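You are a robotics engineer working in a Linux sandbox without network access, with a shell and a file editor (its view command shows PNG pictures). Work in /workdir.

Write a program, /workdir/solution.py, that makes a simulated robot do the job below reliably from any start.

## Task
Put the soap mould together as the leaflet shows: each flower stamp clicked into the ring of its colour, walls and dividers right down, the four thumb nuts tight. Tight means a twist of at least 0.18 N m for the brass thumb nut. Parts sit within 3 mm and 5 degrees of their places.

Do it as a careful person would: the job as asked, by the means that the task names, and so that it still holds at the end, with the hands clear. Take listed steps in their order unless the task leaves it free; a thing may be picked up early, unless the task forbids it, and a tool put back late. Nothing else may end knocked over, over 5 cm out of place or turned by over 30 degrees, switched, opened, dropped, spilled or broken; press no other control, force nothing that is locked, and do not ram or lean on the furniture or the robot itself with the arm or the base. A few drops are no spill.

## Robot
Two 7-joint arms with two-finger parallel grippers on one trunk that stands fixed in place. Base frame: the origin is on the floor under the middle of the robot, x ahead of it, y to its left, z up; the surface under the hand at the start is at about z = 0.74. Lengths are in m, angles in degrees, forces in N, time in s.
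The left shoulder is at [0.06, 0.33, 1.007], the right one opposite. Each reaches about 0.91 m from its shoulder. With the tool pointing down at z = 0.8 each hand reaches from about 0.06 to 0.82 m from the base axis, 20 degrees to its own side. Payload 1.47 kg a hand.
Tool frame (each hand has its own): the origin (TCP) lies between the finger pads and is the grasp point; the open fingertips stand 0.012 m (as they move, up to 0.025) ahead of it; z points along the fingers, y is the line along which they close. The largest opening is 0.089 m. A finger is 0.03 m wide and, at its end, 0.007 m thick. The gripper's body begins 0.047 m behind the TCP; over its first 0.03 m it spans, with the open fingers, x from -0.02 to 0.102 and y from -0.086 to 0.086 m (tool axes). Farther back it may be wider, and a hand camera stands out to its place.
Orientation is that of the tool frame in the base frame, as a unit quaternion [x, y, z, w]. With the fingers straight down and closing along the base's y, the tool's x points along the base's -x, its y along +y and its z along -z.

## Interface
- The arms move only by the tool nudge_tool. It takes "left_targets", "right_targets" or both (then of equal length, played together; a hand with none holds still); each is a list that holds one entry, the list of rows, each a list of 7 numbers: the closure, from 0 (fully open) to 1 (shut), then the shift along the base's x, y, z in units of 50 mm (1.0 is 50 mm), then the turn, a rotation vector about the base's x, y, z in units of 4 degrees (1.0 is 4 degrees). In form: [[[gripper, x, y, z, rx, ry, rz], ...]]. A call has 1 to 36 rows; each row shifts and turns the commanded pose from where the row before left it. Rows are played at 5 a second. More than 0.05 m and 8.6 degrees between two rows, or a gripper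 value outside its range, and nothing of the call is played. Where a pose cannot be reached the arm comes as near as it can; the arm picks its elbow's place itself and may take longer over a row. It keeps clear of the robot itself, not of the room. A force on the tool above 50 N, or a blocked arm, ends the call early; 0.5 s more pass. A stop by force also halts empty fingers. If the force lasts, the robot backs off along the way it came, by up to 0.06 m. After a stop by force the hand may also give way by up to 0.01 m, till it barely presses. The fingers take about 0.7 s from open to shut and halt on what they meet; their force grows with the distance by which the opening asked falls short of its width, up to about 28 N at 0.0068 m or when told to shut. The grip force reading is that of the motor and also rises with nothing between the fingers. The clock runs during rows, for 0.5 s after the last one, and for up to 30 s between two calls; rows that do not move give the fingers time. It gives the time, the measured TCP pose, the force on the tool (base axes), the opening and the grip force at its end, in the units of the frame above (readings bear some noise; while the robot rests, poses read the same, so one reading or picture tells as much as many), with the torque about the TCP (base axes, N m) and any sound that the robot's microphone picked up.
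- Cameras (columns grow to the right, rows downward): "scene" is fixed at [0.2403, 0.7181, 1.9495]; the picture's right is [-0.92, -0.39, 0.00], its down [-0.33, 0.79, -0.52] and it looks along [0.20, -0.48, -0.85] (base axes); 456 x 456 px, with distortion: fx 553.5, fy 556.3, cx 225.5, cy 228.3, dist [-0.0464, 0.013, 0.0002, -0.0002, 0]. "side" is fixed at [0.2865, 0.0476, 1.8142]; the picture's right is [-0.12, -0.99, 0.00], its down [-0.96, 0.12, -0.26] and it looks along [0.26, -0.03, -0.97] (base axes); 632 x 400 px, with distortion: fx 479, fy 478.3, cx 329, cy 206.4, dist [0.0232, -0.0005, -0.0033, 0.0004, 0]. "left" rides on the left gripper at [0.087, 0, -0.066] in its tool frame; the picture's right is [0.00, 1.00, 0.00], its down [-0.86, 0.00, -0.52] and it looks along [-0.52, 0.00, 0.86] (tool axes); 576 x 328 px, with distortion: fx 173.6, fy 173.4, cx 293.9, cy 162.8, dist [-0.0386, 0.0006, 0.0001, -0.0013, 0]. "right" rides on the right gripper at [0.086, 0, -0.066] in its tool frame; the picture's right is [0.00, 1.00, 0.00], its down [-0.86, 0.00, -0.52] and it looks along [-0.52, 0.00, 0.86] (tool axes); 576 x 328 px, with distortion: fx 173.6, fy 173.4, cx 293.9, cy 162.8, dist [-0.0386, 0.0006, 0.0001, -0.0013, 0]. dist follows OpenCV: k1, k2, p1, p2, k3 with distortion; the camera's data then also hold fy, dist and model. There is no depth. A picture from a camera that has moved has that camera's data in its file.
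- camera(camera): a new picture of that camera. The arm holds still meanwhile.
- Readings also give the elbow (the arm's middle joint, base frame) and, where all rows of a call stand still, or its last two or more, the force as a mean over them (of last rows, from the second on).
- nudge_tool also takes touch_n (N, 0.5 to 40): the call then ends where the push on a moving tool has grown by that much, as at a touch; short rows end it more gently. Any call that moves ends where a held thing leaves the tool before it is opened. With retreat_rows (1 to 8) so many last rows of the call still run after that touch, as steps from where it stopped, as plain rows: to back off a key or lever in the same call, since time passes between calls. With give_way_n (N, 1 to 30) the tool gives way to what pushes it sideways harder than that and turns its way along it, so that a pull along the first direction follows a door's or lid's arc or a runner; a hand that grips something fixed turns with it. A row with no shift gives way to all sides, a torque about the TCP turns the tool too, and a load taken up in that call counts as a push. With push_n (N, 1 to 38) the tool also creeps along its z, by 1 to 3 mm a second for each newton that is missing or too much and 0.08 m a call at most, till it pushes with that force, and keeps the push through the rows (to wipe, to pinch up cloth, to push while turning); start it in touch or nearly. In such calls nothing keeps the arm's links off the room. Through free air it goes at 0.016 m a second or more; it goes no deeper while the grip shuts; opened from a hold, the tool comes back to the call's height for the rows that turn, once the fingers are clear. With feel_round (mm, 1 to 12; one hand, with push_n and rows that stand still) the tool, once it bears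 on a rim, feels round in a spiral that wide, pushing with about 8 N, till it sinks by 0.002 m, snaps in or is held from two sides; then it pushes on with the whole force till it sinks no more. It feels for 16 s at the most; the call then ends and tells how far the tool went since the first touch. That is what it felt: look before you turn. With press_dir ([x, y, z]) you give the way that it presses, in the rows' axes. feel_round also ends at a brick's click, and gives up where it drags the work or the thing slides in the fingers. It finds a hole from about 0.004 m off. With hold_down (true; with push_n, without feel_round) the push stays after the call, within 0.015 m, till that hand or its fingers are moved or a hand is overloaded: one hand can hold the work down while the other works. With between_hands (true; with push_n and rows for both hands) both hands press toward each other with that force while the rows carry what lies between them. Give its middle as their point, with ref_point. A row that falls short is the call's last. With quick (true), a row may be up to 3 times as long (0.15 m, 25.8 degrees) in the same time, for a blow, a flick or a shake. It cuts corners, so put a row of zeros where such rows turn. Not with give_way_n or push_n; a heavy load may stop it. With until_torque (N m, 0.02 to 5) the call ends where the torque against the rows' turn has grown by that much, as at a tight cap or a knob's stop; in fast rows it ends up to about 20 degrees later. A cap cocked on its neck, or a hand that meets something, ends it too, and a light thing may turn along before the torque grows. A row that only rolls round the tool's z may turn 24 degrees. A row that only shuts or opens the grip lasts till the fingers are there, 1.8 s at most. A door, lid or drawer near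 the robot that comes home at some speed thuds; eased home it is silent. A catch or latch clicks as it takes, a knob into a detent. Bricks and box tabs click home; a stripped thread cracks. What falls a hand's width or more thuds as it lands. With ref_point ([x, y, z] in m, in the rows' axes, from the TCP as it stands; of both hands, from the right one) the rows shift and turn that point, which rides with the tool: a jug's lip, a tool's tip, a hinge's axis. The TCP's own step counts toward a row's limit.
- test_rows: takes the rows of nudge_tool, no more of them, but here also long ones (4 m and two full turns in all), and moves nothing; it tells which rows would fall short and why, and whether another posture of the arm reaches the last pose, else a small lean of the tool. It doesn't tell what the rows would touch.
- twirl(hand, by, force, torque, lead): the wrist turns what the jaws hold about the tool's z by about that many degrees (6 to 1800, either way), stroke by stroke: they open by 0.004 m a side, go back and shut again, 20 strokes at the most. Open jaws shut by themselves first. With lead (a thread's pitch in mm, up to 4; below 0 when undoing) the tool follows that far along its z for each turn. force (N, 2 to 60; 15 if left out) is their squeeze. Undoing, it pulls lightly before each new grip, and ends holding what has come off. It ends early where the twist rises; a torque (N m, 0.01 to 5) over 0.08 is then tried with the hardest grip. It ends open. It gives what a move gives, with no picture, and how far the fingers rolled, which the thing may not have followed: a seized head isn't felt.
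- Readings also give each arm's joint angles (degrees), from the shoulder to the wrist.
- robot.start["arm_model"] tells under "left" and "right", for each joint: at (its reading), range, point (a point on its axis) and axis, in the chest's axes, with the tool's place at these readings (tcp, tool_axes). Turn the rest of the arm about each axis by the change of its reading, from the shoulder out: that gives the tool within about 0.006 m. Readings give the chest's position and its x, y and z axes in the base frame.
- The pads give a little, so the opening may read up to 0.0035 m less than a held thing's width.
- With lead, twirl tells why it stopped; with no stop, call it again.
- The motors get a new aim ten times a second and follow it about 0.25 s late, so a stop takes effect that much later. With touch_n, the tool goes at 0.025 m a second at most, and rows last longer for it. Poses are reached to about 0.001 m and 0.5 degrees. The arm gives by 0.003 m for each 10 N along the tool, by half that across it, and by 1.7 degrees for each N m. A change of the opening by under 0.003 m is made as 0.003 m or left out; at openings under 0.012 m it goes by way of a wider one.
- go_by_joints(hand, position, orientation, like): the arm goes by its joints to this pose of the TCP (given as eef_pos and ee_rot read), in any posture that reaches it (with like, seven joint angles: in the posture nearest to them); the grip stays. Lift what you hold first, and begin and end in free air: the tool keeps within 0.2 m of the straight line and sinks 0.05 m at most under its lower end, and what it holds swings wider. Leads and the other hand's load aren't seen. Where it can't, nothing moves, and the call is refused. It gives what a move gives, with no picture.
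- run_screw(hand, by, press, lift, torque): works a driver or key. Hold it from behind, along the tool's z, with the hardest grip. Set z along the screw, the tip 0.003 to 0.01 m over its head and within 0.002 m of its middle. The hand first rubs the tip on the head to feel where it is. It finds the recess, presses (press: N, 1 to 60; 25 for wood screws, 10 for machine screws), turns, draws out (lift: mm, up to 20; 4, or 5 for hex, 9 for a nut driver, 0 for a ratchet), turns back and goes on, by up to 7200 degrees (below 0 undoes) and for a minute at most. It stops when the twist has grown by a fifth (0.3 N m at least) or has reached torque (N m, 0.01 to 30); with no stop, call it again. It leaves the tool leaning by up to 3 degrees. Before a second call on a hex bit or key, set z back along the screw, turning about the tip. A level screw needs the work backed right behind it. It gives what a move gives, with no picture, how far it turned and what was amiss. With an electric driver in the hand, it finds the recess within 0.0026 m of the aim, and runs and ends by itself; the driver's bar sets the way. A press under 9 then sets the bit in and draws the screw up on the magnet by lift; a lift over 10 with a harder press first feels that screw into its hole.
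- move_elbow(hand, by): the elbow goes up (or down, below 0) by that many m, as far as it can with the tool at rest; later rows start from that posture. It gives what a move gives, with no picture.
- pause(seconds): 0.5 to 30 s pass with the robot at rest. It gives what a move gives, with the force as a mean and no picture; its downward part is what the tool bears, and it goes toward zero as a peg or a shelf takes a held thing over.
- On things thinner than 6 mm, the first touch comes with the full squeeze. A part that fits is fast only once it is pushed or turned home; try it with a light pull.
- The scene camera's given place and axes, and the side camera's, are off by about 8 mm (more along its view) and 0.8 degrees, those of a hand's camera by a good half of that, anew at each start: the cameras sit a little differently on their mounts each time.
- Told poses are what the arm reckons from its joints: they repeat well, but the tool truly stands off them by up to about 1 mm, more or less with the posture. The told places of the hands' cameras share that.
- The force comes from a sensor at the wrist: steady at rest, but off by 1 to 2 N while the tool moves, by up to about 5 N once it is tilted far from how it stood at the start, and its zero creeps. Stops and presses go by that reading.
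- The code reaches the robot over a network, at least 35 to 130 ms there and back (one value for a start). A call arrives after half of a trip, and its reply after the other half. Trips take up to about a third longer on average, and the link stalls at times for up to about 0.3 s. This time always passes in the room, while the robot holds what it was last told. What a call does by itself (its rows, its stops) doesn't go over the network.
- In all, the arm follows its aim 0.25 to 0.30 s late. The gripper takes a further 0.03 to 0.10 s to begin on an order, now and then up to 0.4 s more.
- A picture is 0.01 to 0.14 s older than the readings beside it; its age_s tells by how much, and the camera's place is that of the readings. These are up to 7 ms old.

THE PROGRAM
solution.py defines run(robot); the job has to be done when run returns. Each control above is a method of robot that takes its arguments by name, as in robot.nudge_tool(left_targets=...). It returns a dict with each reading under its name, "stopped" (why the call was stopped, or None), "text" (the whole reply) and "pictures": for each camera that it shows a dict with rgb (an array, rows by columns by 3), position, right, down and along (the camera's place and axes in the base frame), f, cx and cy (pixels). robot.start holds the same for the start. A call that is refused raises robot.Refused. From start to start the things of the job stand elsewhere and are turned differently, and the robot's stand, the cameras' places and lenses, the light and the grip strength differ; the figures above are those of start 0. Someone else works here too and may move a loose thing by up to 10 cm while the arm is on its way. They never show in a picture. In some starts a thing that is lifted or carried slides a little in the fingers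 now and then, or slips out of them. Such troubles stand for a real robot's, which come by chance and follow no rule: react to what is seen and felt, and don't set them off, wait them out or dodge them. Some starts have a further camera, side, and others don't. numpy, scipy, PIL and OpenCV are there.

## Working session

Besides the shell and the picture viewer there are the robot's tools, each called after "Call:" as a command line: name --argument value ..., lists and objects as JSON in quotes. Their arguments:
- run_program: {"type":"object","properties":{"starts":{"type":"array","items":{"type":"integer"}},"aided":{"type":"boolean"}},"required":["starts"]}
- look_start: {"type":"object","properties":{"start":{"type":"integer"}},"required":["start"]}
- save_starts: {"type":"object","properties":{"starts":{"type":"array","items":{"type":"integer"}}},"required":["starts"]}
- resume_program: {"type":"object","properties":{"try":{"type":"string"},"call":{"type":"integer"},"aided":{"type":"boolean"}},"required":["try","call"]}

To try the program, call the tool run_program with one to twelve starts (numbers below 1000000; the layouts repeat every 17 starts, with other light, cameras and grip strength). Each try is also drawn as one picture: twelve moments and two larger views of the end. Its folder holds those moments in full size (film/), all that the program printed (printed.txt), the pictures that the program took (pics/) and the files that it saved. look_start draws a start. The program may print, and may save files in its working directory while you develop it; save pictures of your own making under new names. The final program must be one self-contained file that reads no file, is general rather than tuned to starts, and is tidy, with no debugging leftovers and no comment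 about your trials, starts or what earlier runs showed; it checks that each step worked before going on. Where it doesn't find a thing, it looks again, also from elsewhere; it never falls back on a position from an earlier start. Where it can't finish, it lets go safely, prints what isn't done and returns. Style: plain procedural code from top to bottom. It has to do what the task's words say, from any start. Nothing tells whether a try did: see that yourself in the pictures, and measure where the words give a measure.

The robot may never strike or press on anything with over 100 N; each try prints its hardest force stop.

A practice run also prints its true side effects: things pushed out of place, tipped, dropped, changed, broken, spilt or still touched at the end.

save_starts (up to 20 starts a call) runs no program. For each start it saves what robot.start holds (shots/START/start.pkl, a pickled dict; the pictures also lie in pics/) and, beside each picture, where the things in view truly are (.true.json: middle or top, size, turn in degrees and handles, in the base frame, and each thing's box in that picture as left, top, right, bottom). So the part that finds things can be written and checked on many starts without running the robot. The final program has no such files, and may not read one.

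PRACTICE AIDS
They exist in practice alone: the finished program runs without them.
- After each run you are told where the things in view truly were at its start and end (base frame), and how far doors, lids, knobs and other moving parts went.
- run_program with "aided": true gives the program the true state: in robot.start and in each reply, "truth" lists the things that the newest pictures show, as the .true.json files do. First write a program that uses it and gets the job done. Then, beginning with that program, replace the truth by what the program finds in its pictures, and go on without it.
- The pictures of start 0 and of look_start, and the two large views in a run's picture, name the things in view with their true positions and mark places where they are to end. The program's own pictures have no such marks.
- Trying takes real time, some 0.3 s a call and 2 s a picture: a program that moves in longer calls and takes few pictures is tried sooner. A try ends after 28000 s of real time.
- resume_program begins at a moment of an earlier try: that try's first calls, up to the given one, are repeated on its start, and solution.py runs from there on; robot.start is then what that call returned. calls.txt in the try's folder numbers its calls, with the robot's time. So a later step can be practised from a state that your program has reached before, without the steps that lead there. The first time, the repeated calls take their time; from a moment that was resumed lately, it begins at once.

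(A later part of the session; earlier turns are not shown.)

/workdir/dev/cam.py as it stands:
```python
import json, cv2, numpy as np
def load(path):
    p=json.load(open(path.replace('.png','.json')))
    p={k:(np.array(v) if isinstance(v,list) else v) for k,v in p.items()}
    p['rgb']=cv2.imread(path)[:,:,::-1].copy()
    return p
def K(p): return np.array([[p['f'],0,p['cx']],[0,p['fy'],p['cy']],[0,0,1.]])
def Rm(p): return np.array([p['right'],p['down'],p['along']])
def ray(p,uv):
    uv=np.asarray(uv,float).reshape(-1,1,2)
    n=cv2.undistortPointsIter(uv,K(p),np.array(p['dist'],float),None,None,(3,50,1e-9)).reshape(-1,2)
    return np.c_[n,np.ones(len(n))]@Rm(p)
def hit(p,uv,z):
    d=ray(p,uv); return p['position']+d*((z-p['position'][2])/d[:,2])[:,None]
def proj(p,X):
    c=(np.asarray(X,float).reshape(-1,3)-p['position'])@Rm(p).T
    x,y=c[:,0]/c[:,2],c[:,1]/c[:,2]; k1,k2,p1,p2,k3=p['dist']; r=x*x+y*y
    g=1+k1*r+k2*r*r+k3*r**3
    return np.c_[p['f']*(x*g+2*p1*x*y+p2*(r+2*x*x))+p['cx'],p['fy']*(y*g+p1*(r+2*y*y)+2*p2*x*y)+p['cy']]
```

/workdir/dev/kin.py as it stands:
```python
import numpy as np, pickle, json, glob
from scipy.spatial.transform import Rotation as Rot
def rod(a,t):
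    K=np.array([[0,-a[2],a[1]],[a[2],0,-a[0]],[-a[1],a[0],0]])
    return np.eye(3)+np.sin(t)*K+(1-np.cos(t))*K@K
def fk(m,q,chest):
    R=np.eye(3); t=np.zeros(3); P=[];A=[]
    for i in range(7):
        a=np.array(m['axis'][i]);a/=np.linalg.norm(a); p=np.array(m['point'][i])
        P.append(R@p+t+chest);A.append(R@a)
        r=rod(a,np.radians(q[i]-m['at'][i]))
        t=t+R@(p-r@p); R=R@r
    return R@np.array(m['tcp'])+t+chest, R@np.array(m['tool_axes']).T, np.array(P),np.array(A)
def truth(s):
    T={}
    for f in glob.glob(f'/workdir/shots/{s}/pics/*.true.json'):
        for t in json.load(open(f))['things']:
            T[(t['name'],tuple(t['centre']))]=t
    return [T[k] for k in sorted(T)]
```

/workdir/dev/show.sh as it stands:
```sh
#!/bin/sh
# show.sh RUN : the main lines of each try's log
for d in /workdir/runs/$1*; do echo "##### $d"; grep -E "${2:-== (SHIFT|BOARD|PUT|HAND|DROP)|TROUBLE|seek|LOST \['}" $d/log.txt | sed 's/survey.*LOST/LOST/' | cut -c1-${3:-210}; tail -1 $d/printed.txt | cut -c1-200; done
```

```bash
cd /workdir; cat src/20_edges* src/30_find*
```

```text
# ---------------------------------------------------------------- measuring by edges

def make_shot(hand, picture):
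    """A hand's picture with its camera's data, and which pixels its own gripper leaves clear."""
    told = np.eye(4)
    told[:3, :3] = Rotation.from_matrix(np.array([picture[k] for k in ("right", "down", "along")]).T).as_matrix()
    told[:3, 3] = picture["position"]
    shot = {"hand": hand, "image": np.asarray(picture["rgb"], np.float32), "told": told, "dist": picture["dist"],
            "f": np.array([picture["f"], picture["fy"]]), "c": np.array([picture["cx"], picture["cy"]])}
    opening, covered = read(hand, "opening"), np.zeros(shot["image"].shape[:2], np.uint8)
    covered[int(project(shot, apply(tool(hand), [(0.027, 0, -0.047)]))[0, 1]):] = 1
    for side, finger in zip((-1, 1), np.split(finger_points(opening), 2)):
        root = [(0, side * 0.095, -0.045), (-0.015, side * min(opening / 2, 0.035), -0.047)]
        for piece in (finger, np.vstack([finger[finger[:, 2] < fingertip(opening) - 0.028] * (0.6, 1, 1), root])):
            cv2.fillConvexPoly(covered, cv2.convexHull(np.int32(project(shot, apply(tool(hand), piece)) + 0.5)), 1)
    shot["clear"] = cv2.dilate(covered, np.ones((7, 7), np.uint8)) == 0
    return shot


def eye(shot):
    return shot["told"] @ state["mount"][shot["hand"]]


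def pixels(shot, points):
    """Where points, given in the camera's frame, lie in the picture."""
    x, y = (points[:, :2] / np.maximum(points[:, 2:], 1e-4)).T
    k1, k2, p1, p2, k3 = shot["dist"]
    r = np.minimum(x * x + y * y, 6)
    gain = 1 + r * (k1 + r * (k2 + r * k3))
    return np.c_[x * gain + 2 * p1 * x * y + p2 * (r + 2 * x * x),
                 y * gain + 2 * p2 * x * y + p1 * (r + 2 * y * y)] * shot["f"] + shot["c"]


def project(shot, points):
    return pixels(shot, apply(inv(eye(shot)), points))


def hidden(points, origin, bodies):
    """Which of the points the bodies hide from origin."""
    out = np.zeros(len(points), bool)
    for body in bodies:
        form, back = state["shapes"][body["kind"]], inv(body["pose"])
        a = apply(back, origin)
        d = apply(back, points) - a
        d[np.abs(d) < 1e-9] = 1e-9
        t0, t1 = (form["boxes"][:, None, :3] + 1e-4 - a) / d, (form["boxes"][:, None, 3:] - 1e-4 - a) / d
        low, high = np.minimum(t0, t1).max(2), np.maximum(t0, t1).min(2)
        out |= ((low < high) & (low < 1) & (high > 0)).any(0)
        for x, y, radius, foot, top in form["posts"]:
            e = a[:2] - (x, y)
            square, dot = (d[:, :2] ** 2).sum(1), d[:, :2] @ e
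            root = np.sqrt(np.maximum(dot ** 2 - square * (e @ e - (radius - 1e-4) ** 2), 0))
            t0, t1 = (foot + 1e-4 - a[2]) / d[:, 2], (top - 1e-4 - a[2]) / d[:, 2]
            low = np.maximum((-dot - root) / square, np.minimum(t0, t1))
            high = np.minimum((-dot + root) / square, np.maximum(t0, t1))
            out |= (low < high) & (low < 1) & (high > 0)
    return out


def in_picture(shot, uv):
    inside = (uv > 3).all(1) & (uv < np.array(shot["clear"].shape[::-1]) - 4).all(1)
    inside[inside] = shot["clear"][tuple(np.rint(uv[inside]).astype(int).T[::-1])]
    return inside


def colours_at(shot, points, bodies=()):
    """The picture's colours at these points; not a number where a point doesn't show."""
    uv = project(shot, points)
    colours = cv2.remap(shot["image"], np.float32([uv]), None, cv2.INTER_LINEAR)[0]
    colours[~in_picture(shot, uv) | hidden(points, eye(shot)[:3, 3], bodies)] = np.nan
    return colours


def visible_edges(shot, body):
    """The body's edge points that show and have no edge close beside them, with their pixels and normals."""
    form, camera = state["shapes"][body["kind"]], eye(shot)
    origin = apply(inv(body["pose"]), camera[:3, 3])
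    edges = [form["edges"]]
    for x, y, radius, foot, top in form["posts"]:
        toward = np.arctan2(origin[1] - y, origin[0] - x)
        spread = np.arccos(radius / max(radius, np.hypot(origin[0] - x, origin[1] - y)))
        for angle in (toward - spread, toward + spread):
            flank = (x + radius * np.cos(angle), y + radius * np.sin(angle))
            rim = line((*flank, foot), (*flank, top))
            edges.append(np.c_[rim, np.full(len(rim), -len(edges))])
    edges = np.vstack(edges)
    T = inv(camera) @ body["pose"]
    points = apply(T, edges[:, :3])
    uv = pixels(shot, points)
    along = pixels(shot, points + 1e-4 * edges[:, 3:6] @ T[:3, :3].T) - uv
    length = norm(along, axis=1) + 1e-9
    normal = np.c_[-along[:, 1], along[:, 0]] / length[:, None]
    # A divider's narrow side is a bright line only while it faces up, and from afar.
    shows = np.where(edges[:, 6] < 0, (points[:, 2] > 0.16) & (abs(body["pose"][2, 2]) > 0.8), points[:, 2] > 0.02)
    i = np.flatnonzero(in_picture(shot, uv) & shows & (length * points[:, 2] > 2e-5 * shot["f"][0]))
    i = i[~hidden(apply(body["pose"], edges[i, :3]), camera[:3, 3], others(body, within=0.25) + [body])]
    if len(i) > 1:
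        a, b = i[cKDTree(uv[i]).query_pairs(7, output_type="ndarray").T]
        apart = np.abs(((uv[b] - uv[a]) * normal[a]).sum(1))
        rivals = (edges[a, 7] != edges[b, 7]) & (edges[a, 6] >= 0) & (edges[b, 6] >= 0)
        close = rivals & (np.abs((normal[a] * normal[b]).sum(1)) > 0.9) & (0.3 < apart) & (apart < (1.8 if body["kind"] == "nut" else 3))
        i = np.setdiff1d(i, np.r_[a[close], b[close]])
    return edges[i], uv[i], normal[i]


def seek_edges(shot, edges, uv, normal, reach):
    """How far along its normal the picture's edge lies from each point (px), and how strong it is."""
    steps = np.arange(-reach - 2.5, reach + 2.6, 0.5)
    profile = 0
    for aside in (-0.8, 0, 0.8):
        q = ((uv + aside * normal[:, ::-1] * (1, -1))[:, None] + steps[:, None] * normal[:, None]).astype(np.float32)
        profile = profile + cv2.remap(shot["image"], q[..., 0], q[..., 1], cv2.INTER_CUBIC,
                                      borderMode=cv2.BORDER_REPLICATE) / 3
    top = profile.max((1, 2), keepdims=True) + 1
    p = (np.maximum(profile, 0) / top) ** 2.1 * top / 1.45  # blur is symmetric only in linear light
    step = norm(p[:, 6:-2] + p[:, 5:-3] - p[:, 3:-5] - p[:, 2:-6], axis=2) / 3
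    stripe = np.maximum(edges[:, 6:7] * (p[:, 8:] + p[:, :-8] - p[:, 3:-5] - p[:, 5:-3]).sum(2), 0) / 5
    strength, steps = np.where(edges[:, 6:7] != 0, stripe, step), steps[5:-5]
    middle = strength[:, 1:-1]
    score = middle * ((middle >= strength[:, :-2]) & (middle > strength[:, 2:])) * np.exp(-(steps / reach) ** 2)
    rows, best = np.arange(len(uv)), score.argmax(1)
    a, b, c = (strength[rows, best + k] for k in range(3))
    return steps[best] + 0.25 * (a - c) / np.minimum(a - 2 * b + c, -1e-6), np.where(score[rows, best] > 0, b, 0)


def agreement(shots, body):
    """The share of the body's visible edge points that the pictures confirm, and the number of these points."""
    good = total = 0
    for shot in shots:
        edges, uv, normal = visible_edges(shot, body)
        if len(uv):
            offset, strength = seek_edges(shot, edges, uv, normal, 2)
            good, total = good + ((np.abs(offset) < 0.8) & (strength > 5)).sum(), total + len(uv)
    return good / max(total, 1), total


def fit(shots, groups, reaches, mounts=()):
    """Moves the groups till their edges match the pictures.

    A group is (bodies that move as one, a frame, how far off they may be: mm and degrees about that frame's axes).
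    The cameras' mounts of the hands in mounts are fitted along with them.
    """
    frames = [frame for _, frame, _ in groups]
    spread = np.ravel([s for _, _, s in groups] + [(5, 5, 5, 0.6, 0.6, 0.6)] * len(mounts))
    spread = spread * np.tile([1e-3] * 3 + [np.pi / 180] * 3, len(spread) // 6)
    moved = np.zeros(len(spread))
    for reach in reaches:
        found = []
        for shot in shots:
            for g, (bodies, _, _) in enumerate(groups):
                for body in bodies:
                    edges, uv, normal = visible_edges(shot, body)
                    if len(uv):
                        offset, strength = seek_edges(shot, edges, uv, normal, reach)
                        k = strength > 5
                        found.append((shot, g, apply(inv(frames[g]) @ body["pose"], edges[k, :3]),
                                      (uv + normal * offset[:, None])[k], normal[k],
                                      np.hypot(0.15, 3 / strength[k]) * max(1, reach / 2)))
        for _ in range(4):
            matrix, pull = np.diag(spread ** -2), -moved / spread ** 2
            for shot, g, local, seen, normal, sigma in found:
                T = inv(eye(shot)) @ frames[g]
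                points = apply(T, local)
                uv = pixels(shot, points)
                error = ((seen - uv) * normal).sum(1)
                slope = np.stack([((pixels(shot, points + d) - uv) * normal).sum(1) / 1e-5 for d in np.eye(3) * 1e-5], 1)
                J, columns = np.c_[slope @ T[:3, :3], np.cross(local, slope @ T[:3, :3])], 6 * g + np.arange(6)
                if shot["hand"] in mounts:
                    J = np.c_[J, -slope, -np.cross(points, slope)]
                    columns = np.r_[columns, 6 * (len(groups) + mounts.index(shot["hand"])) + np.arange(6)]
                weight = 1 / (3 * sigma ** 2 + 1.33 * error ** 2)
                matrix[np.ix_(columns, columns)] += J.T @ (J * weight[:, None])
                pull[columns] += J.T @ (weight * error)
            change = np.linalg.solve(matrix, pull)
            moved += change
            for g, (bodies, _, _) in enumerate(groups):
                motion = frames[g] @ twist(change[6 * g:6 * g + 6]) @ inv(frames[g])
                frames[g] = motion @ frames[g]
                for body in bodies:
                    body["pose"] = motion @ body["pose"]
            for m, hand in enumerate(mounts, len(groups)):
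                state["mount"][hand] = state["mount"][hand] @ twist(change[6 * m:6 * m + 6])


# ---------------------------------------------------------------- finding things by colour

def tint(rgb):
    """Red and blue against green, in logarithms."""
    level = np.log(rgb + 4)
    return level[..., ::2] - level[..., 1:2]


def learn_table_tint(hand, shots):
    """The table's colour is what this camera's colours are judged against."""
    x, y = np.mgrid[0.4:0.8:0.005, -0.5:0.5:0.005].reshape(2, -1)
    samples = []
    for shot in shots:
        uv = project(shot, np.c_[x, y, TABLE + 0 * x])
        column, row = np.rint(uv[in_picture(shot, uv)]).astype(int).T
        samples.append(tint(shot["image"][row, column]))
    samples = np.vstack(samples)
    counts, reds, blues = np.histogram2d(*samples.T, bins=60, range=[(-0.6, 0.6)] * 2)
    i, j = np.unravel_index(cv2.GaussianBlur(counts, (0, 0), 1).argmax(), counts.shape)
    state["table tint"][hand] = np.median(samples[norm(samples - (reds[i] + 0.01, blues[j] + 0.01), axis=1) < 0.06], 0)


def colour_map(shot, colour):
    if "colours" not in shot:
        tints = tint(cv2.GaussianBlur(shot["image"], (0, 0), 0.6)) - state["table tint"][shot["hand"]]
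        distance = np.stack([norm(tints - centre, axis=2) for centre in TINTS.values()])
        shot["colours"] = np.where(distance.min(0) < 0.25, distance.argmin(0), -1)
    return np.isin(shot["colours"], [list(TINTS).index(name) for name in colour.split()]).astype(np.float32)


def footprints(shots, colour, heights):
    """A map of the table: how surely something of that colour stands at each cell and spans these heights."""
    x, y = np.meshgrid(MAP_CORNER[0] + 5 * CELL * (np.arange(90) + 0.4), MAP_CORNER[1] + 5 * CELL * (np.arange(160) + 0.4))
    total, weights = 0, 1e-3
    for shot in shots:
        inside = weight = 1
        for z in heights:
            points = apply(inv(eye(shot)), np.c_[x.ravel(), y.ravel(), np.full(x.size, z)])
            uv, distance = (cv2.resize(v.reshape(*x.shape, -1).astype(np.float32), None, fx=5, fy=5)
                            for v in (pixels(shot, points), norm(points, axis=1)))
            inside = inside * cv2.remap(colour_map(shot, colour), uv, None, cv2.INTER_LINEAR)
            weight = weight * cv2.remap(shot["clear"].astype(np.float32), uv, None, cv2.INTER_LINEAR)
        weight = weight * (0.3 / np.maximum(distance, 0.2)) ** 4
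        total, weights = total + weight * inside, weights + weight
    return np.float32(total / (weights + 0.02))


def candidates(shots, kind, colour, count):
    """The best places for a thing of this kind, as (score, x, y, yaw)."""
    length, width = KINDS[kind]["length"], KINDS[kind]["width"]
    evidence = footprints(shots, colour, KINDS[kind]["heights"])
    size = int(np.hypot(length, width) / 2 / CELL) + 8
    x, y = np.meshgrid(*[np.arange(-size, size + 1) * CELL] * 2)
    best, best_yaw = np.full(evidence.shape, -1.0), np.zeros(evidence.shape)
    for yaw in range(0, 180, 3) if length > width else [0]:
        u, v = np.abs(apply(pose(yaw=-yaw), np.dstack([x, y, 0 * x])).transpose(2, 0, 1)[:2])
        outside = np.maximum(u - length / 2, v - width / 2) if length > width else np.hypot(u, v) - length / 2
        if kind == "board":
            outside = np.maximum(outside, 0.08 - np.maximum(u, v))
        inner, band = outside < 0, (0.004 < outside) & (outside < 0.012)
        score = cv2.filter2D(evidence, -1, np.float32(inner / inner.sum() - band / band.sum()))
        best_yaw[score > best] = yaw
        best = np.maximum(best, score)
    found = []
    cells = np.dstack(np.meshgrid(np.arange(best.shape[1]), np.arange(best.shape[0]), [0]))
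    cells = cells * CELL + (*MAP_CORNER, 0)
    best[np.min([norm((cells - shoulder)[..., :2], axis=2) for shoulder in SHOULDER.values()], 0) > 0.88] = -1
    while len(found) < count and best.max() > 0.15:
        k = np.unravel_index(best.argmax(), best.shape)
        found.append((best[k], *cells[k][:2], best_yaw[k]))
        u, v, _ = np.abs(apply(inv(pose(*cells[k], best_yaw[k])), cells)).transpose(2, 0, 1)
        best[(u < length * 0.7) & (v < width / 2 + 0.016)] = -1
    return found


def measure(shots, part, reaches=(5, 3, 2)):
    """Fits a loose part as it lies, an upright one either way round; tells how well the pictures agree."""
    upright, results = quarters(part) == 0, []
    spread = (5, 5, 0.3, 0.01, 0.01, 0.01 if upright and part["kind"] in ROUND else 3)
    turns = (0, 180) if upright and part["kind"] in ONE_WAY else (0,)
    for start in [part["pose"] @ about(middle(part), pose(yaw=turn)) for turn in turns]:
        part["pose"] = start
        fit(shots, [([part], pose(*start[:3, 3]), spread)], reaches)
        results.append((*agreement(shots, part), part["pose"]))
    share, count, part["pose"] = max(results, key=lambda result: result[0])
    return share if count >= 20 else 0


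def nearest(shots, T, count=4):
    """The pictures that show the place T best."""
    shots = [s for s in shots if in_picture(s, project(s, T[None, :3, 3]))[0]]
    return sorted(shots, key=lambda s: norm((s["told"] - T)[:3, 3]))[:count]


def find(shots, kind, colour, count):
    """Adds count upright parts of this kind and colour, the likeliest by colour and edges, or notes them as lost."""
    found = [(0, {"kind": kind, "colour": colour, "pose": state["board"]["pose"]}) for _ in range(count)]
    z = TABLE + RACK * (kind in DIVIDERS)
    for score, x, y, yaw in candidates(shots, kind, colour, count * 7):
        part = {"kind": kind, "colour": colour}
        part["pose"] = resting(part, x, y, z, yaw, 0)
        if gap([(x, y, z + 0.005)], state["bodies"]) > 0.004:
            found.append((score / 2 + measure(nearest(shots, part["pose"]), part), part))
    for merit, part in sorted(found, key=lambda pair: -pair[0])[:count]:
        state["bodies" if merit > 0.82 else "lost"].append(part)


def notches_show(shots, divider):
    """How clearly the divider's upper edge is broken where the long one has its notches."""
    x = np.r_[-0.045:-0.0095:0.001, 0.01:0.0455:0.001]
    top, found = apply(divider["pose"], np.c_[x, 0 * x, WALL + 0 * x]), [0]
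    for shot in nearest(shots, divider["pose"]):
        colours = colours_at(shot, top).reshape(2, -1, 3)
        odd = norm(colours - np.median(colours, 1, keepdims=True), axis=2)
        found.append(odd[:, 13:23].max(1).min())
    return np.nanmean(found)


def sort_dividers(shots):
    """Names the long one among the dividers, and puts the rack under them if all three are there."""
    dividers, lost = ([part for part in parts if part["kind"] in DIVIDERS] for parts in (loose(), state["lost"]))
    notches = [notches_show(shots, part) for part in dividers] + [15] * len(lost)
    (dividers + lost)[int(np.argmax(notches))]["kind"] = "long divider"
    if not lost:
        x, y = np.mean([part["pose"][:2, 3] for part in dividers], 0)
        state["bodies"].append({"kind": "rack", "pose": pose(x, y, TABLE, yaw_of(dividers[0]["pose"]))})


def calibrate(hand, shots):
    """Finds how this hand's camera sits on its mount, from its pictures of the board."""
    results = []
    for shift in np.vstack([np.zeros(3), np.eye(3), -np.eye(3)]) * 0.008:
        state["mount"][hand], board = pose(*shift), dict(state["board"])
        fit(shots, [([board], board["pose"], (10, 10, 0.01, 0.01, 0.01, 3))], (10, 10, 7, 5, 3, 2, 2), [hand])
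        results.append((agreement(shots, board)[0], state["mount"][hand], board["pose"]))
        if results[-1][0] > 0.8:
            break
    share, state["mount"][hand], state["board"]["pose"] = max(results, key=lambda result: result[0])
    return share


def ring_colours(shots):
    """The colour of each of the board's rings, from how its line differs from the sheet beside it."""
    differences = []
    for x, y in RINGS:
        samples = []
        for shot in shots:
            points = [apply(state["board"]["pose"], circle(x, y, 0, r, 48)[:, :3]) for r in (0.0189, 0.0235)]
            on, beside = (project(shot, p) for p in points)
            good = in_picture(shot, on) & in_picture(shot, beside) & ~hidden(points[0], eye(shot)[:3, 3], state["bodies"])
            on, beside = (tint(shot["image"][tuple(np.rint(uv[good]).astype(int).T[::-1])]) for uv in (on, beside))
            samples.append(on - beside)
        differences.append(np.median(np.vstack(samples), 0))
    names = [colour for kind, colour, count in KIT if kind == "stamp" for _ in range(count)]
    directions = np.array([TINTS[name] for name in names]) - TINTS["white"]
    likeness = np.array(differences) @ (directions.T / norm(directions, axis=1))
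    return [names[i] for i in linear_sum_assignment(likeness, maximize=True)[1]]


def on_table(points):
    column, row = np.rint((points[:, :2] - MAP_CORNER) / CELL).astype(int).T
    rows, columns = state["table"].shape
    return state["table"][np.clip(row, 0, rows - 1), np.clip(column, 0, columns - 1)].all()


def map_table(shots):
    """Notes where the table is bare or bears one of the kit's parts."""
    table = (footprints(shots, "table", [TABLE]) > 0.4).astype(np.uint8)
    for body in state["bodies"]:
        if body["kind"] not in DIVIDERS + ("rack",):
            cells = np.rint((outline(body)[:, :2] - MAP_CORNER) / CELL).astype(np.int32)
            cv2.fillConvexPoly(table, cv2.convexHull(cells), 1)
    state["table"] = cv2.morphologyEx(table, cv2.MORPH_CLOSE, np.ones((25, 25), np.uint8)) > 0
```

```bash
cd /workdir; cat src/32_seek*; cat dev/log.py dev/x_common.py dev/x_inject.py
```

```text
# ---------------------------------------------------------------- finding a part that may lie anyhow

def colour_volume(shots, colour, cells):
    """For each cell of a block of space, how surely something of that colour fills it that is not known yet."""
    points = cells.reshape(-1, 3)
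    seen, coloured = np.zeros((2, len(shots), len(points)), bool)
    for k, shot in enumerate(shots):
        uv = project(shot, points)
        seen[k] = in_picture(shot, uv)
        coloured[k, seen[k]] = colour_map(shot, colour)[tuple(np.rint(uv[seen[k]]).astype(int).T[::-1])]
    i = np.flatnonzero(coloured.sum(0) >= np.maximum(2, 0.3 * seen.sum(0)))
    alike = [b for b in state["bodies"] if set(b.get("colour", "").split()) & set(colour.split())]
    votes, voters = 0, 0.7
    for k, shot in enumerate(shots):
        origin = eye(shot)[:3, 3]
        explained = coloured[k, i] & hidden(origin + 2 * (points[i] - origin), origin, alike)
        counted = seen[k, i] & ~explained & ~hidden(points[i], origin, state["bodies"])
        votes, voters = votes + (counted & coloured[k, i]), voters + counted
    volume = np.zeros(len(points))
    volume[i] = (votes / voters) ** 2 * (points[i, 2] > TABLE)
    return volume.reshape(cells.shape[:3])


def likely_poses(part, volume, corner):
    """Distinct poses in which the part fills the volume: random ones, bettered step by step."""
    random, long = state["random"], part["kind"] not in ROUND
    edges = state["shapes"][part["kind"]]["edges"][:, :3] - middle(part)
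    inner = 0.92 * random.choice(edges, 70)
    probes, weights = np.vstack([inner, inner + 0.011 * inner / np.abs(inner).max(0)]), np.repeat([1, -0.8], 70)
    cells = random.choice(volume.size, 20000 if long else 1500, p=volume.ravel() ** 4 / (volume ** 4).sum())
    places = corner + VOXEL * np.transpose(np.unravel_index(cells, volume.shape))
    tries = np.c_[places, random.uniform(-1, 1, places.shape) * (np.pi, 0.4 * long, np.pi)]
    scores = np.zeros(len(tries))
    for i, step in enumerate(np.geomspace(0.008, 0.001, 120)):
        change = random.normal(0, step, tries.shape) * (random.random(tries.shape) < 0.6)
        new = tries + change * (1, 1, 1, 10 * long, 10 * long, 60 * long)
        cloud = Rotation.from_euler("ZYX", new[:, 3:]).as_matrix() @ probes.T + (new[:, :3] - corner)[:, :, None]
        score = map_coordinates(volume, cloud.transpose(1, 0, 2) / VOXEL, order=1) @ weights
        tries[score > scores], scores = new[score > scores], np.maximum(score, scores)
        best = np.argsort(-scores)[:1500 if i < 20 else 300]
        tries, scores = tries[best], scores[best]
    found, clouds = [], []
    for guess in tries:
        T = twist(np.r_[guess[:3], Rotation.from_euler("ZYX", guess[3:]).as_rotvec()])
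        if all(cloud.query(apply(T, edges))[0].mean() > (0.005 if long else 0.0028) for cloud in clouds):
            found.append(T @ pose(*-middle(part)))
            clouds.append(cKDTree(apply(T, edges)))
    return found[:10 if long else 50]


def support(shots, body):
    """Like the share that agreement gives, but the more points are confirmed, the better."""
    share, count = agreement(shots, body)
    return share * count / (count + 50)


def best_fit(shots, part, starts, spread, reaches, frame=None, favour=0.0):
    """Fits the part from each of these poses and leaves it in the best; tells how well the pictures support that.

    The spread holds in the frame if one is given, else in the part's. The first pose has a lead of favour.
    """
    results = []
    for start in starts:
        part["pose"] = start
        fit(shots, [([part], start @ pose(*middle(part)) if frame is None else frame, spread)], reaches)
        results.append((support(shots, part) - favour * bool(results), part["pose"]))
    best, part["pose"] = max(results, key=lambda result: result[0])
    return best


def upside_down(shots, part):
    """Whether a stamp's dark hole or a divider's notches show on the other side than its pose says."""
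    vote, near = 0, others(part)
    for shot in shots:
        origin = apply(inv(part["pose"]), eye(shot)[:3, 3])
        if part["kind"] == "stamp":
            rings = [circle(0, 0, STAMP * (origin[2] > 0), radius, 12)[:, :3] for radius in (0.002, 0.009)]
            inner, outer = (colours_at(shot, apply(part["pose"], ring), near).mean() + 1 for ring in rings)
            vote += (origin[2] / norm(origin)) ** 3 * np.nan_to_num(np.clip(0.73 - inner / outer, -0.1, 0.1))
        elif part["kind"] in DIVIDERS:
            places, up = NOTCHES[part["kind"]]
            points = [(x + aside, 0, WALL / 2 + edge * z) for edge in (-up, up) for aside in (0, -0.006, 0.006)
                      for x in places for z in np.linspace(0.005, 0.02, 6)]
            colours = colours_at(shot, apply(part["pose"], points), near).reshape(2, 3, -1, 3)
            wrong, right = norm(colours[:, 1:] - colours[:, :1], axis=3).min(1)
            vote += np.nansum(wrong - right)
    return vote > 0


def straighten(shots, part, before):
    """Of the poses that look alike, takes the likeliest after the pose before; levels a part that may lie level."""
    T = part["pose"]
    if upside_down(shots, part) or (part["kind"] in ONE_WAY
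                                    and (T[2, 2] if abs(T[2, 2]) > 0.7 else T[:3, 0] @ before[:3, 0]) < 0):
        T = T @ about(middle(part), np.diag([-1, 1, -1, 1]))
    if part["kind"] in ROUND:
        T = T @ pose(yaw=np.degrees(np.arctan2(-T[2, 0], T[2, 1])))
    part["pose"], (heading, pitch, roll) = T, attitude(T)
    level = 90 * round(roll / 90)
    if abs(pitch) < 2 and abs(roll - level) < 10:
        x, y, z = centre(part) - (0, 0, size_of(part, level)[2] / 2)
        z = next((top for top in (TABLE, TABLE + RACK, TABLE + BOARD) if -0.0025 < z - top < 0.0012), z)
        best_fit(shots, part, [resting(part, x, y, z, heading, level), T], (3, 3, 0.1, 0.01, 0.01, 0.01), (2, 2),
                 pose(x, y, z), 0.08)


def seek(shots, part, around):
    """Looks for the part near the point around, in any attitude; tells whether it is there."""
    before, corner = part["pose"], np.array([around[0] - 0.22, around[1] - 0.22, TABLE - 0.003])
    cells = corner + VOXEL * np.moveaxis(np.indices((110, 110, 28)), 0, 3)
    volume = colour_volume(shots, part["colour"], cells)
    spread = (5, 5, 5, 20, 20, 0.01) if part["kind"] in ROUND else (5, 5, 5, 15, 4, 4)
    flips = [about(middle(part), np.diag([x, y, x * y, 1])) for x in (1, -1) for y in (1, -1)]
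    for _ in range(4):
        if volume.max() < 0.3:
            break
        best_fit(shots, part, likely_poses(part, volume, corner), spread, (6, 4, 3, 2))
        merit = best_fit(shots, part, [part["pose"] @ flip for flip in flips], spread, (3, 2, 2))
        if merit > 0.53 and all(norm(centre(part) - centre(b)) > 0.004 for b in others(part) if b["kind"] == part["kind"]):
            straighten(shots, part, before)
            return True
        volume[(np.abs(apply(inv(part["pose"]), cells) - middle(part)) < size_of(part, 0) / 2 + 0.02).all(3)] = 0
    part["pose"] = before
    return False




# ================= dev logging
import pickle, time, traceback
np.set_printoptions(precision=1,suppress=True,linewidth=250)
N=[0]; SKIP_TWIRL=False
def mm(T): return untwist(T)*([1000]*3+[57.296]*3)
def P(T): return '(%.1f %.1f %.1f y%.1f)'%(*(T[:3,3]*1000),yaw_of(T))
def note(*a): print('#%d t%.0f'%(N[0],state['reading']['t']),*a,flush=True,file=open('log.txt','a'))
def extra(r):
    return ' / '.join(l for l in r['text'].split('\n') if not l.startswith(('left_','right_','t:','chest','pictures','left joints','right joints'))).replace('; the commanded pose now lies on the row\'s line, as far along as the tool got','')[:400]
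def hook(name):
    def deco(f):
        old=globals()[name]; globals()[name]=lambda *a,**k: f(old,*a,**k)
    return deco
TRACE=[]
@hook('call')
def _(old,name,**k):
    N[0]+=1; r=old(name,**k); e=extra(r) if name!='camera' else ''
    h=state['busy'] or 'left'
    if e: note('   !',name,P(tool(h)),'o%.1f'%(read(h,'opening')*1000),e)
    TRACE.append((tool(h)[2,3]*1000,*read(h,'wrist_force')))
    return r
SH=[]
@hook('agreement')
def _(old,shots,b):
    r=old(shots,b); SH.append((b['kind'],r)); return r
@hook('measure')
def _(old,shots,b,reaches=(5,3,2)):
    T=b['pose']; SH.clear(); r=old(shots,b,reaches)
    if len(reaches)==4 or len(shots)==6 and r<.8: note('   measure',b['kind'],mm(inv(T)@b['pose'])[[0,1,2,5]],*['%.2f/%d'%x for _,x in SH])
    return r
@hook('measure_mould')
def _(old,shots,groups=()):
    T=state['board']['pose']; Ts=[g[0][0]['pose'] for g in groups]; r=old(shots,groups)
    note('   mould',mm(inv(T)@state['board']['pose'])[[0,1,2,5]],'%.2f'%r,*['| %s %s %.2f/%d'%(g[0][0]['kind'],mm(inv(t)@g[0][0]['pose']),*agreement(shots,g[0][0])) for g,t in zip(groups,Ts)])
    return r
@hook('calibrate')
def _(old,h,shots):
    r=old(h,shots); note('calibrate',h,'%.2f'%r,mm(state['mount'][h]),P(state['board']['pose'])); return r
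@hook('survey')
def _(old):
    t=time.process_time(); old(); note('survey cpu%.0f'%(time.process_time()-t),state['rings'][::2],*['%s %.0f,%.0f,%.0f;'%(b['kind'],*b['pose'][:2,3]*1000,yaw_of(b['pose'])) for b in state['bodies']],'LOST',[b['kind'] for b in state['lost']])
@hook('bear_down')
def _(old,h,force,floor):
    TRACE.clear(); z=read(h,'wrist_force'); old(h,force,floor); T=np.array(TRACE); T[:,1:]-=z
    note('   bear',force,'floor%.1f'%(floor*1000),'end',P(tool(h)),'side%.1f'%norm(T[:,1:3],axis=1).max(),'n%d'%len(T),' '.join('%.1f:%.0f'%(a,d) for a,b,c,d in T[-9:]))
def saver():
    pickle.dump({k:v for k,v in state.items() if k not in('robot','reading','shapes')},open('state%d.pkl'%N[0],'wb'))
def Q(p): return '%s %s @%s %s'%(p['kind'],p.get('colour','')[:3],np.rint(centre(p)*1000).astype(int),np.rint(attitude(p['pose'])).astype(int))
def W(w):
    T=inv(w['held']); return '%s c%.1f g%s tilt%.0f o%.0f'%(w['hand'],w['cost'],P(w['grip']),np.degrees(np.arccos(np.clip(-w['grip'][2,2],-1,1))),w['opening']*1000)+(' <= '+W(w['first']) if 'first' in w else '')
@hook('fit_part')
def _(old,part,way,place):
    note('== FIT',Q(part),'->',P(state['board']['pose']@place),W(way)); return old(part,way,place)
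@hook('shift_part')
def _(old,part,way,spot):
    note('== SHIFT',Q(part),'->',Q(dict(part,pose=spot)),W(way)); return old(part,way,spot)
@hook('step')
def _(old):
    saver(); return old()
@hook('shift_board')
def _(old,goal):
    note('== BOARD',P(state['board']['pose']),'->',P(goal)); old(goal); note('   board at',P(state['board']['pose']))
@hook('spans')
def _(old,h,t):
    r=old(h,t)
    if not r: note('   NOT HELD o%.1f'%(read(h,'opening')*1000))
    return r
@hook('seek')
def _(old,shots,part,around):
    t=time.process_time(); r=old(shots,part,around); note('   seek',r,Q(part),'%.2f/%d'%agreement(shots,part),'cpu%.0f'%(time.process_time()-t)); return r
@hook('look_round')
def _(old,point):
    r=old(point); note('== ROUND',np.rint(np.array(point[:2])*1000)); keep('round',6,point=point); return r
@hook('fit_load')
def _(old,shots,h):
    p=state['load'][h]
    try: return old(shots,h)
    finally:
        d=mm(inv(tool(h))@p['pose']@inv(p['way']['held'])); a=agreement(shots,p); note('   load',d,'%.2f/%d'%a)
        if a[0]<.65 or abs(d).max()>2.5: keep('load',len(shots))
@hook('put_back')
def _(old,h):
    note('== PUT BACK',h); return old(h)
@hook('hand_over')
def _(old,part,way):
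    note('== HAND OVER'); saver(); return old(part,way)
_init=Trouble.__init__
def _t(self,*a): _init(self,*a); note('TROUBLE',*a,[f.name for f in traceback.extract_stack()[4:-1] if f.name not in('_','<lambda>')][-5:]); keep('trouble',3)
Trouble.__init__=_t
PICS={}
@hook('make_shot')
def _(old,h,p):
    PICS[N[0]]=(h,dict(p,rgb=cv2.imencode('.png',np.asarray(p['rgb']))[1]),float(read(h,'opening')),tool(h))
    for k in sorted(PICS)[:-30]: del PICS[k]
    return old(h,p)
def keep(tag,count,**more):
    pickle.dump(dict(pics=[PICS[k] for k in sorted(PICS)[-count:]],state={k:v for k,v in state.items() if k not in('robot','shapes','reading')},
                     reading={k:v for k,v in state['reading'].items() if k!='pictures'},**more),open('%s%d.pkl'%(tag,N[0]),'wb'))
import builtins
def print(*a,**k):
    if 'file' in k or not str(a[0]).startswith('Looking again'): builtins.print(*a,**k)


def tell(h,tag=''):
    T=tool(h); note('   at',tag,h,P(T),'wound %.0f'%((yaw_of(T)-bearing(h,T))%360),'s%.3f'%stretch(h,T),'joints',np.rint(read(h,'joint angles')).astype(int),'elbow',read(h,'elbow')*100)


# ================= dev: let parts fall on purpose to practise the recovery
DONE=set(); CUT=[]; TARGET=[None]; CAP=3000
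class Stop(BaseException): pass
@hook('open_places')
def _(old,kind,colour=None):
    r=old(kind,colour)
    return [] if kind in ROUND and sum(b['kind']==kind for b in mould())>=2 else r
@hook('tighten')
def _(old,h): let_go(h)
@hook('check_seat')
def _(old,h,part,place):
    TARGET[0]=None
    if part['kind']!='nut': return old(h,part,place)
    part['place']=place; part['pose']=state['board']['pose']@place
@hook('plan_step')
def _(old,parts): return old([p for p in parts if p is TARGET[0]] or parts)
for _n in ('plan_rearranging','plan_making_room'):
    @hook(_n)
    def _(old,part): return old(part) if TARGET[0] is None or part is TARGET[0] else None
@hook('call')
def _(old,name,**k):
    if state['reading']['t']>CAP: raise Stop
    if CUT and name=='nudge_tool':
        h,f=CUT.pop(); rows=k[h+'_targets'][0]; n=min(len(rows)-3,3+int(f*(len(rows)-3)))
        k[h+'_targets']=[rows[:n]+[[0.3]+r[1:] for r in rows[n:n+3]]]; old(name,**k); state['aim'][h]=tool(h); set_opening(h,0)
        raise Trouble('dropped')
    return old(name,**k)
@hook('insert')
def _(old,h,place):
    part=state['load'][h]; key=(part['kind'],sum(b['kind']==part['kind'] for b in mould()) if part['kind'] in ROUND else 0)
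    if key in DONE: return old(h,place)
    DONE.add(key); TARGET[0]=part; rng=np.random.default_rng(int(abs(part['pose'][0,3])*1e5))
    if part['kind'] in ROUND and key[1]==0:
        grip=inv(part['held']); spots=[resting(part,*s,0) for s,_ in zip(free_places(part,0),range(150))]
        spots=[s for s in spots if strain(h,s@grip)<1.5 and s[0,3]<.62 and abs(s[1,3])<.42 and on_table(s[None,:3,3]-(.13,0,0))] or [part['pose']]
        G=at_height(spots[rng.integers(len(spots))],.81); note('== DROP tilted',part['kind'])
        with suppress(Trouble): travel(h,drawn_in(h,tool_pose(*G[:3,3],bearing(h,G)+90*SIDE[h],-60)))
        set_opening(h,.07); rise(h,.03); set_opening(h,0)
        raise Trouble('dropped')
    f=rng.random()*(rng.random()<.6); note('== DROP',part['kind'],'%.2f'%f); CUT.append((h,f)); return old(h,place)
@hook('run')
def _(old,robot):
    try: old(robot)
    except Stop: print('time cap')
```

```bash
cd /workdir; for s in 140 151 148; do dev/show.sh 027_start$s "== (SHIFT|BOARD|PUT|HAND|DROP|FIT)|TROUBLE|seek|! nudge" 250 | tail -14; done
```

```text
#206 t507 TROUBLE the left arm did not get to its place (stopped in row 8 (left hand): the force on the tool changed by as much as was asked; the commanded pose now lies on the row's line, as far along as the tool got) ['advance', 'shift_part', 'take
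#232 t564 == SHIFT stamp pur @[557 242 757] [-173    0   52] -> stamp pur @[380   0 751] [-23   0 -20] left c24.3 g(-0.0 11.7 15.6 y90.0) tilt80 o58
#238 t585    ! nudge_tool (556.7 244.0 799.0 y-82.1) o57.7 stopped in row 7 (left hand): the force on the tool changed by as much as was asked
#238 t585 TROUBLE the left arm did not get to its place (stopped in row 7 (left hand): the force on the tool changed by as much as was asked; the commanded pose now lies on the row's line, as far along as the tool got) ['advance', 'shift_part', 'take
#264 t642 == SHIFT stamp pur @[557 242 757] [-172    0   52] -> stamp pur @[380   0 751] [-52   0 -20] left c27.2 g(-0.0 11.7 15.6 y90.0) tilt80 o58
#269 t661    ! nudge_tool (558.1 243.5 799.1 y-81.6) o57.7 stopped in row 7 (left hand): the force on the tool changed by as much as was asked
#269 t661 TROUBLE the left arm did not get to its place (stopped in row 7 (left hand): the force on the tool changed by as much as was asked; the commanded pose now lies on the row's line, as far along as the tool got) ['advance', 'shift_part', 'take
#296 t720 == SHIFT stamp pur @[557 242 757] [-171    0   52] -> stamp pur @[380   0 751] [-51   0 -20] left c30.2 g(-0.0 11.7 15.6 y90.0) tilt80 o58
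#302 t741    ! nudge_tool (557.8 243.5 798.5 y-81.1) o57.7 stopped in row 8 (left hand): the force on the tool changed by as much as was asked
#302 t741 TROUBLE the left arm did not get to its place (stopped in row 8 (left hand): the force on the tool changed by as much as was asked; the commanded pose now lies on the row's line, as far along as the tool got) ['advance', 'shift_part', 'take
#328 t798 == SHIFT stamp pur @[557 242 757] [-173    0   52] -> stamp pur @[380   0 751] [-23   0 -20] left c33.2 g(-0.0 11.7 15.6 y90.0) tilt80 o58
#334 t820    ! nudge_tool (557.8 244.1 800.1 y-83.6) o57.7 stopped in row 7 (left hand): the force on the tool changed by as much as was asked
#334 t820 TROUBLE the left arm did not get to its place (stopped in row 7 (left hand): the force on the tool changed by as much as was asked; the commanded pose now lies on the row's line, as far along as the tool got) ['advance', 'shift_part', 'take
Not finished: the left arm did not get to its place (stopped in row 7 (left hand): the force on the tool changed by as much as was asked; the commanded pose now lies on the row's line, as far along as
#234 t566 TROUBLE the left arm did not get to its place (stopped in row 11 (left hand): the force on the tool changed by as much as was asked; the commanded pose now lies on the row's line, as far along as the tool got) ['advance', 'shift_part', 'tak
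#262 t630 == SHIFT stamp ora @[669 144 747] [ 29   0 180] -> stamp ora @[700 280 757] [-31   0 -90] left c19.8 g(0.0 0.0 -18.9 y135.0) tilt160 o58
#266 t642    ! nudge_tool (669.4 144.9 791.4 y74.2) o58.1 stopped in row 9 (left hand): the force on the tool changed by as much as was asked
#266 t642 TROUBLE the left arm did not get to its place (stopped in row 9 (left hand): the force on the tool changed by as much as was asked; the commanded pose now lies on the row's line, as far along as the tool got) ['advance', 'shift_part', 'take
#292 t704 == SHIFT stamp ora @[669 144 748] [ 29   0 180] -> stamp ora @[700 280 757] [-31   0 -90] left c22.6 g(0.0 0.0 -18.9 y120.0) tilt160 o58
#296 t717    ! nudge_tool (669.3 144.8 786.8 y89.1) o58.1 stopped in row 9 (left hand): the force on the tool changed by as much as was asked
#296 t717 TROUBLE the left arm did not get to its place (stopped in row 9 (left hand): the force on the tool changed by as much as was asked; the commanded pose now lies on the row's line, as far along as the tool got) ['advance', 'shift_part', 'take
#323 t779 == SHIFT stamp ora @[669 144 748] [ 29   0 180] -> stamp ora @[700 280 757] [-31   0 -90] left c25.4 g(0.0 0.0 -18.9 y135.0) tilt160 o58
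#327 t792    ! nudge_tool (669.6 145.5 791.4 y74.2) o58.1 stopped in row 9 (left hand): the force on the tool changed by as much as was asked
#327 t792 TROUBLE the left arm did not get to its place (stopped in row 9 (left hand): the force on the tool changed by as much as was asked; the commanded pose now lies on the row's line, as far along as the tool got) ['advance', 'shift_part', 'take
#353 t854 == SHIFT stamp ora @[669 144 747] [ 29   0 180] -> stamp ora @[700 280 757] [-31   0 -90] left c28.2 g(0.0 0.0 -18.9 y120.0) tilt160 o58
#357 t867    ! nudge_tool (669.4 145.8 779.9 y89.4) o58.1 stopped in row 12 (left hand): the force on the tool changed by as much as was asked
#357 t867 TROUBLE the left arm did not get to its place (stopped in row 12 (left hand): the force on the tool changed by as much as was asked; the commanded pose now lies on the row's line, as far along as the tool got) ['advance', 'shift_part', 'tak
Not finished: the left arm did not get to its place (stopped in row 12 (left hand): the force on the tool changed by as much as was asked; the commanded pose now lies on the row's line, as far along a
#491 t1074 TROUBLE the left arm did not get to its place (stopped in row 11 (left hand): the force on the tool changed by as much as was asked; the commanded pose now lies on the row's line, as far along as the tool got) ['advance', 'shift_part', 'ta
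#520 t1140 == SHIFT end wall blu @[ 553 -178  746] [ 14   0 -90] -> end wall blu @[ 580 -180  762] [-166    0    0] right c32.2 g(0.0 0.0 47.0 y-0.0) tilt0 o36 <= left c27.2 g(75.0 -22.9 23.3 y-10.0) tilt87 o51
#529 t1170    ! nudge_tool (625.9 -159.3 780.9 y13.2) o50.5 stopped in row 10 (left hand): the force on the tool changed by as much as was asked
#529 t1170 TROUBLE the left arm did not get to its place (stopped in row 10 (left hand): the force on the tool changed by as much as was asked; the commanded pose now lies on the row's line, as far along as the tool got) ['advance', 'shift_part', 'ta
#557 t1236 == SHIFT end wall blu @[ 553 -178  746] [ 14   0 -90] -> end wall blu @[ 580 -180  762] [-166    0    0] right c34.3 g(-20.0 0.0 47.0 y-0.0) tilt0 o36 <= left c27.3 g(60.0 -22.9 23.3 y-10.0) tilt87 o51
#566 t1266    ! nudge_tool (611.6 -163.3 782.2 y13.4) o50.5 stopped in row 11 (left hand): the force on the tool changed by as much as was asked
#566 t1266 TROUBLE the left arm did not get to its place (stopped in row 11 (left hand): the force on the tool changed by as much as was asked; the commanded pose now lies on the row's line, as far along as the tool got) ['advance', 'shift_part', 'ta
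#594 t1331 == SHIFT end wall blu @[ 553 -178  746] [ 14   0 -90] -> end wall blu @[ 580 -180  762] [-166    0    0] right c36.3 g(0.0 0.0 47.0 y-0.0) tilt0 o36 <= left c31.3 g(75.0 -22.9 23.3 y-10.0) tilt87 o51
#603 t1362    ! nudge_tool (626.3 -158.7 782.0 y13.5) o50.5 stopped in row 11 (left hand): the force on the tool changed by as much as was asked
#603 t1362 TROUBLE the left arm did not get to its place (stopped in row 11 (left hand): the force on the tool changed by as much as was asked; the commanded pose now lies on the row's line, as far along as the tool got) ['advance', 'shift_part', 'ta
#631 t1427 == SHIFT end wall blu @[ 553 -178  746] [ 14   0 -90] -> end wall blu @[ 580 -180  762] [-166    0    0] right c38.3 g(-20.0 0.0 47.0 y-0.0) tilt0 o36 <= left c31.3 g(60.0 -22.9 23.3 y-10.0) tilt87 o51
#640 t1457    ! nudge_tool (611.1 -163.9 781.5 y13.5) o50.5 stopped in row 11 (left hand): the force on the tool changed by as much as was asked
#640 t1457 TROUBLE the left arm did not get to its place (stopped in row 11 (left hand): the force on the tool changed by as much as was asked; the commanded pose now lies on the row's line, as far along as the tool got) ['advance', 'shift_part', 'ta
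Not finished: the left arm did not get to its place (stopped in row 11 (left hand): the force on the tool changed by as much as was asked; the commanded pose now lies on the row's line, as far along a
```

```bash
cd /workdir; cat dev/v.py dev/lib.py dev/t_review.py; ls runs/027_start140 | head -80
```

```text
from lib import *
# v.py pkl [indices] [scale]
d,sh=unpack('/workdir/runs/'+sys.argv[1]); idx=eval(sys.argv[2]) if len(sys.argv)>2 else range(len(sh)); sc=int(sys.argv[3]) if len(sys.argv)>3 else 2
B=state['bodies'] if len(sys.argv)<5 else eval(sys.argv[4])
ims=[draw(sh[i],B,sc) for i in idx]
if sc==1 and len(ims)%2==0: ims=[np.hstack(ims[i:i+2]) for i in range(0,len(ims),2)]
cv2.imwrite('/workdir/dev/v.png',np.vstack(ims))
import glob,pickle,time,sys
src=''.join(open(f).read() for f in sorted(glob.glob('/workdir/src/*.py')))
exec(compile(src,'all_src','exec'))
from kin import truth
np.set_printoptions(precision=2,suppress=True,linewidth=170)
def reset():
    state.update(shapes=make_shapes(),bodies=[],mount={h:np.eye(4) for h in SIDE}); state['table tint']={}
def mm(T): return untwist(T)*([1000]*3+[57.296]*3)
def draw(s,bodies,sc=3,flip=True):
    im=cv2.resize(s['image'][:,:,::-1].clip(0,255).astype(np.uint8),None,fx=sc,fy=sc,interpolation=cv2.INTER_CUBIC)
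    for b in bodies:
        E,uv,n=visible_edges(s,b)
        if not len(uv): continue
        off,g=seek_edges(s,E,uv,n,2)
        for p,o,gg in zip(uv,off,g):
            cv2.circle(im,tuple(np.rint(((p+.5)*sc-.5)*16).astype(int)),14,(255,0,0) if gg<=5 else (0,255,0) if abs(o)<.8 else (0,0,255),-1,cv2.LINE_AA,4)
    return im[::-1,::-1].copy() if flip else im
def tposes(T):
    out=[]
    for t in T:
        x,y,z=t['centre']; a=t['yaw']; n=t['name']
        k='board' if 'board' in n else 'side wall' if 'side' in n else 'end wall' if 'end' in n else 'bar' if 'bar' in n else 'long divider' if 'long div' in n else 'cross divider' if 'cross' in n else 'stamp'
        P=pose(x,y,.76 if k=='board' else t['foot_top_z'][0],a)
        if k=='bar': P=P@pose(yaw=90)
        out.append((k,n,P))
    return out
from cam import load
def survey_shots(s):
    f=glob.glob(f'/workdir/runs/008_start{s}/survey.pkl')
    if f: return [make_shot(h,p) for h,p in pickle.load(open(f[0],'rb'))[0]]
    fs=[f for f in sorted(glob.glob(f'/workdir/runs/017_start{s}/pics/*.png')) if '/000_' not in f][:10]
    return [make_shot('left' if 'left' in f else 'right',load(f)) for f in fs]
STARTS=list(range(17,28))+[30,31,32,33]
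def calibrated(s):
    reset(); shots=survey_shots(s)
    for h in SIDE: learn_table_tint(h,[q for q in shots if q['hand']==h])
    c=candidates(shots,'board','brown',1); b=dict(kind='board',pose=pose(c[0][1],c[0][2],.76,c[0][3])); state['bodies']=[b]; state['board']=b
    fit(shots,[([b],(20,20,.01,.01,.01,5))],(10,10,7,5,3,2,2),['left','right'])
    return shots
def runpics(run):
    d=glob.glob(f'/workdir/runs/{run}')[0]
    calls=[l.split() for l in open(d+'/calls.txt')]
    cams=[int(c[0]) for c in calls if c[3]=='camera']
    fs=sorted([f for f in glob.glob(d+'/pics/*.png') if '/000_' not in f],key=lambda f:int(f.split('/')[-1].split('_')[0]))
    return dict(zip(cams,fs))
def runshot(run,n):
    f=runpics(run)[n]; return make_shot('left' if 'left' in f.split('/')[-1] else 'right',load(f))
def runstate(run,n):
    state.clear(); state.update(pickle.load(open(glob.glob(f'/workdir/runs/{run}')[0]+f'/state{n}.pkl','rb'))); state['shapes']=make_shapes()
def masked(s,bodies,sc=2):
    im=draw(s,bodies,sc,False); m=cv2.resize((~s['clear']).astype(np.uint8),None,fx=sc,fy=sc,interpolation=0)>0; im[m]=im[m]*.7+np.array([60,0,60]); return im[::-1,::-1].copy()
def unpack(f):
    d=pickle.load(open(f,'rb')); state.clear(); state.update(d['state']); state['shapes']=make_shapes(); state.setdefault('tried',[]); shots=[]
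    for h,p,o,T in d['pics']:
        state['reading']={h+'_opening':o,h+'_eef_pos':T[:3,3],h+'_ee_rot':Rotation.from_matrix(T[:3,:3]).as_quat()}
        shots.append(make_shot(h,dict(p,rgb=cv2.imdecode(p['rgb'],1))))
    state['reading']=d['reading']; return d,shots
def plan_view(extra=(),f='/workdir/dev/v.png'):
    im=np.uint8(state['table'][...,None]*np.array([90,120,90])); im=cv2.resize(im,None,fx=1,fy=1)
    for b in state['bodies']:
        cv2.polylines(im,[cv2.convexHull(np.rint((outline(b)[:,:2]-MAP_CORNER)/CELL).astype(np.int32))],True,(255,255,255),1)
    for p in extra: cv2.circle(im,tuple(np.rint((np.array(p[:2])-MAP_CORNER)/CELL).astype(int)),2,(0,0,255),-1)
    cv2.imwrite(f,im.transpose(1,0,2)[::-1,::-1])
from lib import *
exec(open('log.py').read().split("def note")[0].split("import pickle")[1].split("\n",1)[1])
def Q(p): return '%s %s @%s %s'%(p['kind'],p.get('colour','')[:3],np.rint(centre(p)*1000).astype(int),np.rint(attitude(p['pose'])).astype(int))
def W(w): return '%s c%.1f g%s o%.0f'%(w['hand'],w['cost'],P(w['grip']),w['opening']*1000)+(' <= '+W(w['first']) if 'first' in w else '')
for f in sys.argv[1:]:
    d,sh=unpack('/workdir/runs/'+f); review.__globals__["look_round"]=lambda p:sh
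    if 'point' not in d: d['point']=centre(d['part']); state.update(lost=[d['part']],part=d['part'],random=np.random.default_rng(0),setbacks=0)
    t=time.process_time(); review(d['point'],False); p=state['part']
    print(f,[Q(b)+' %.2f'%agreement(sh,b)[0] for b in loose() if norm(centre(b)[:2]-d['point'][:2])<.15],'lost',[b['kind'] for b in state['lost']])
    a=plan_step([p]); what='fit'
    if not a: a=plan_rearranging(p); what='rearr'
    if not a: a=plan_making_room(p); what='room'
    print('      ',what,a and (Q(a[0]),W(a[1]),P(a[2])),'t%.0f'%(time.process_time()-t),flush=True)
calls.txt
film
film.png
log.txt
pics
printed.txt
round103.pkl
round135.pkl
round168.pkl
round200.pkl
round232.pkl
round264.pkl
round296.pkl
round328.pkl
solution.py
state103.pkl
state135.pkl
state168.pkl
state200.pkl
state232.pkl
state264.pkl
state296.pkl
state328.pkl
state44.pkl
state63.pkl
trouble108.pkl
trouble141.pkl
trouble173.pkl
trouble206.pkl
trouble238.pkl
trouble269.pkl
trouble302.pkl
trouble334.pkl
trouble75.pkl
```

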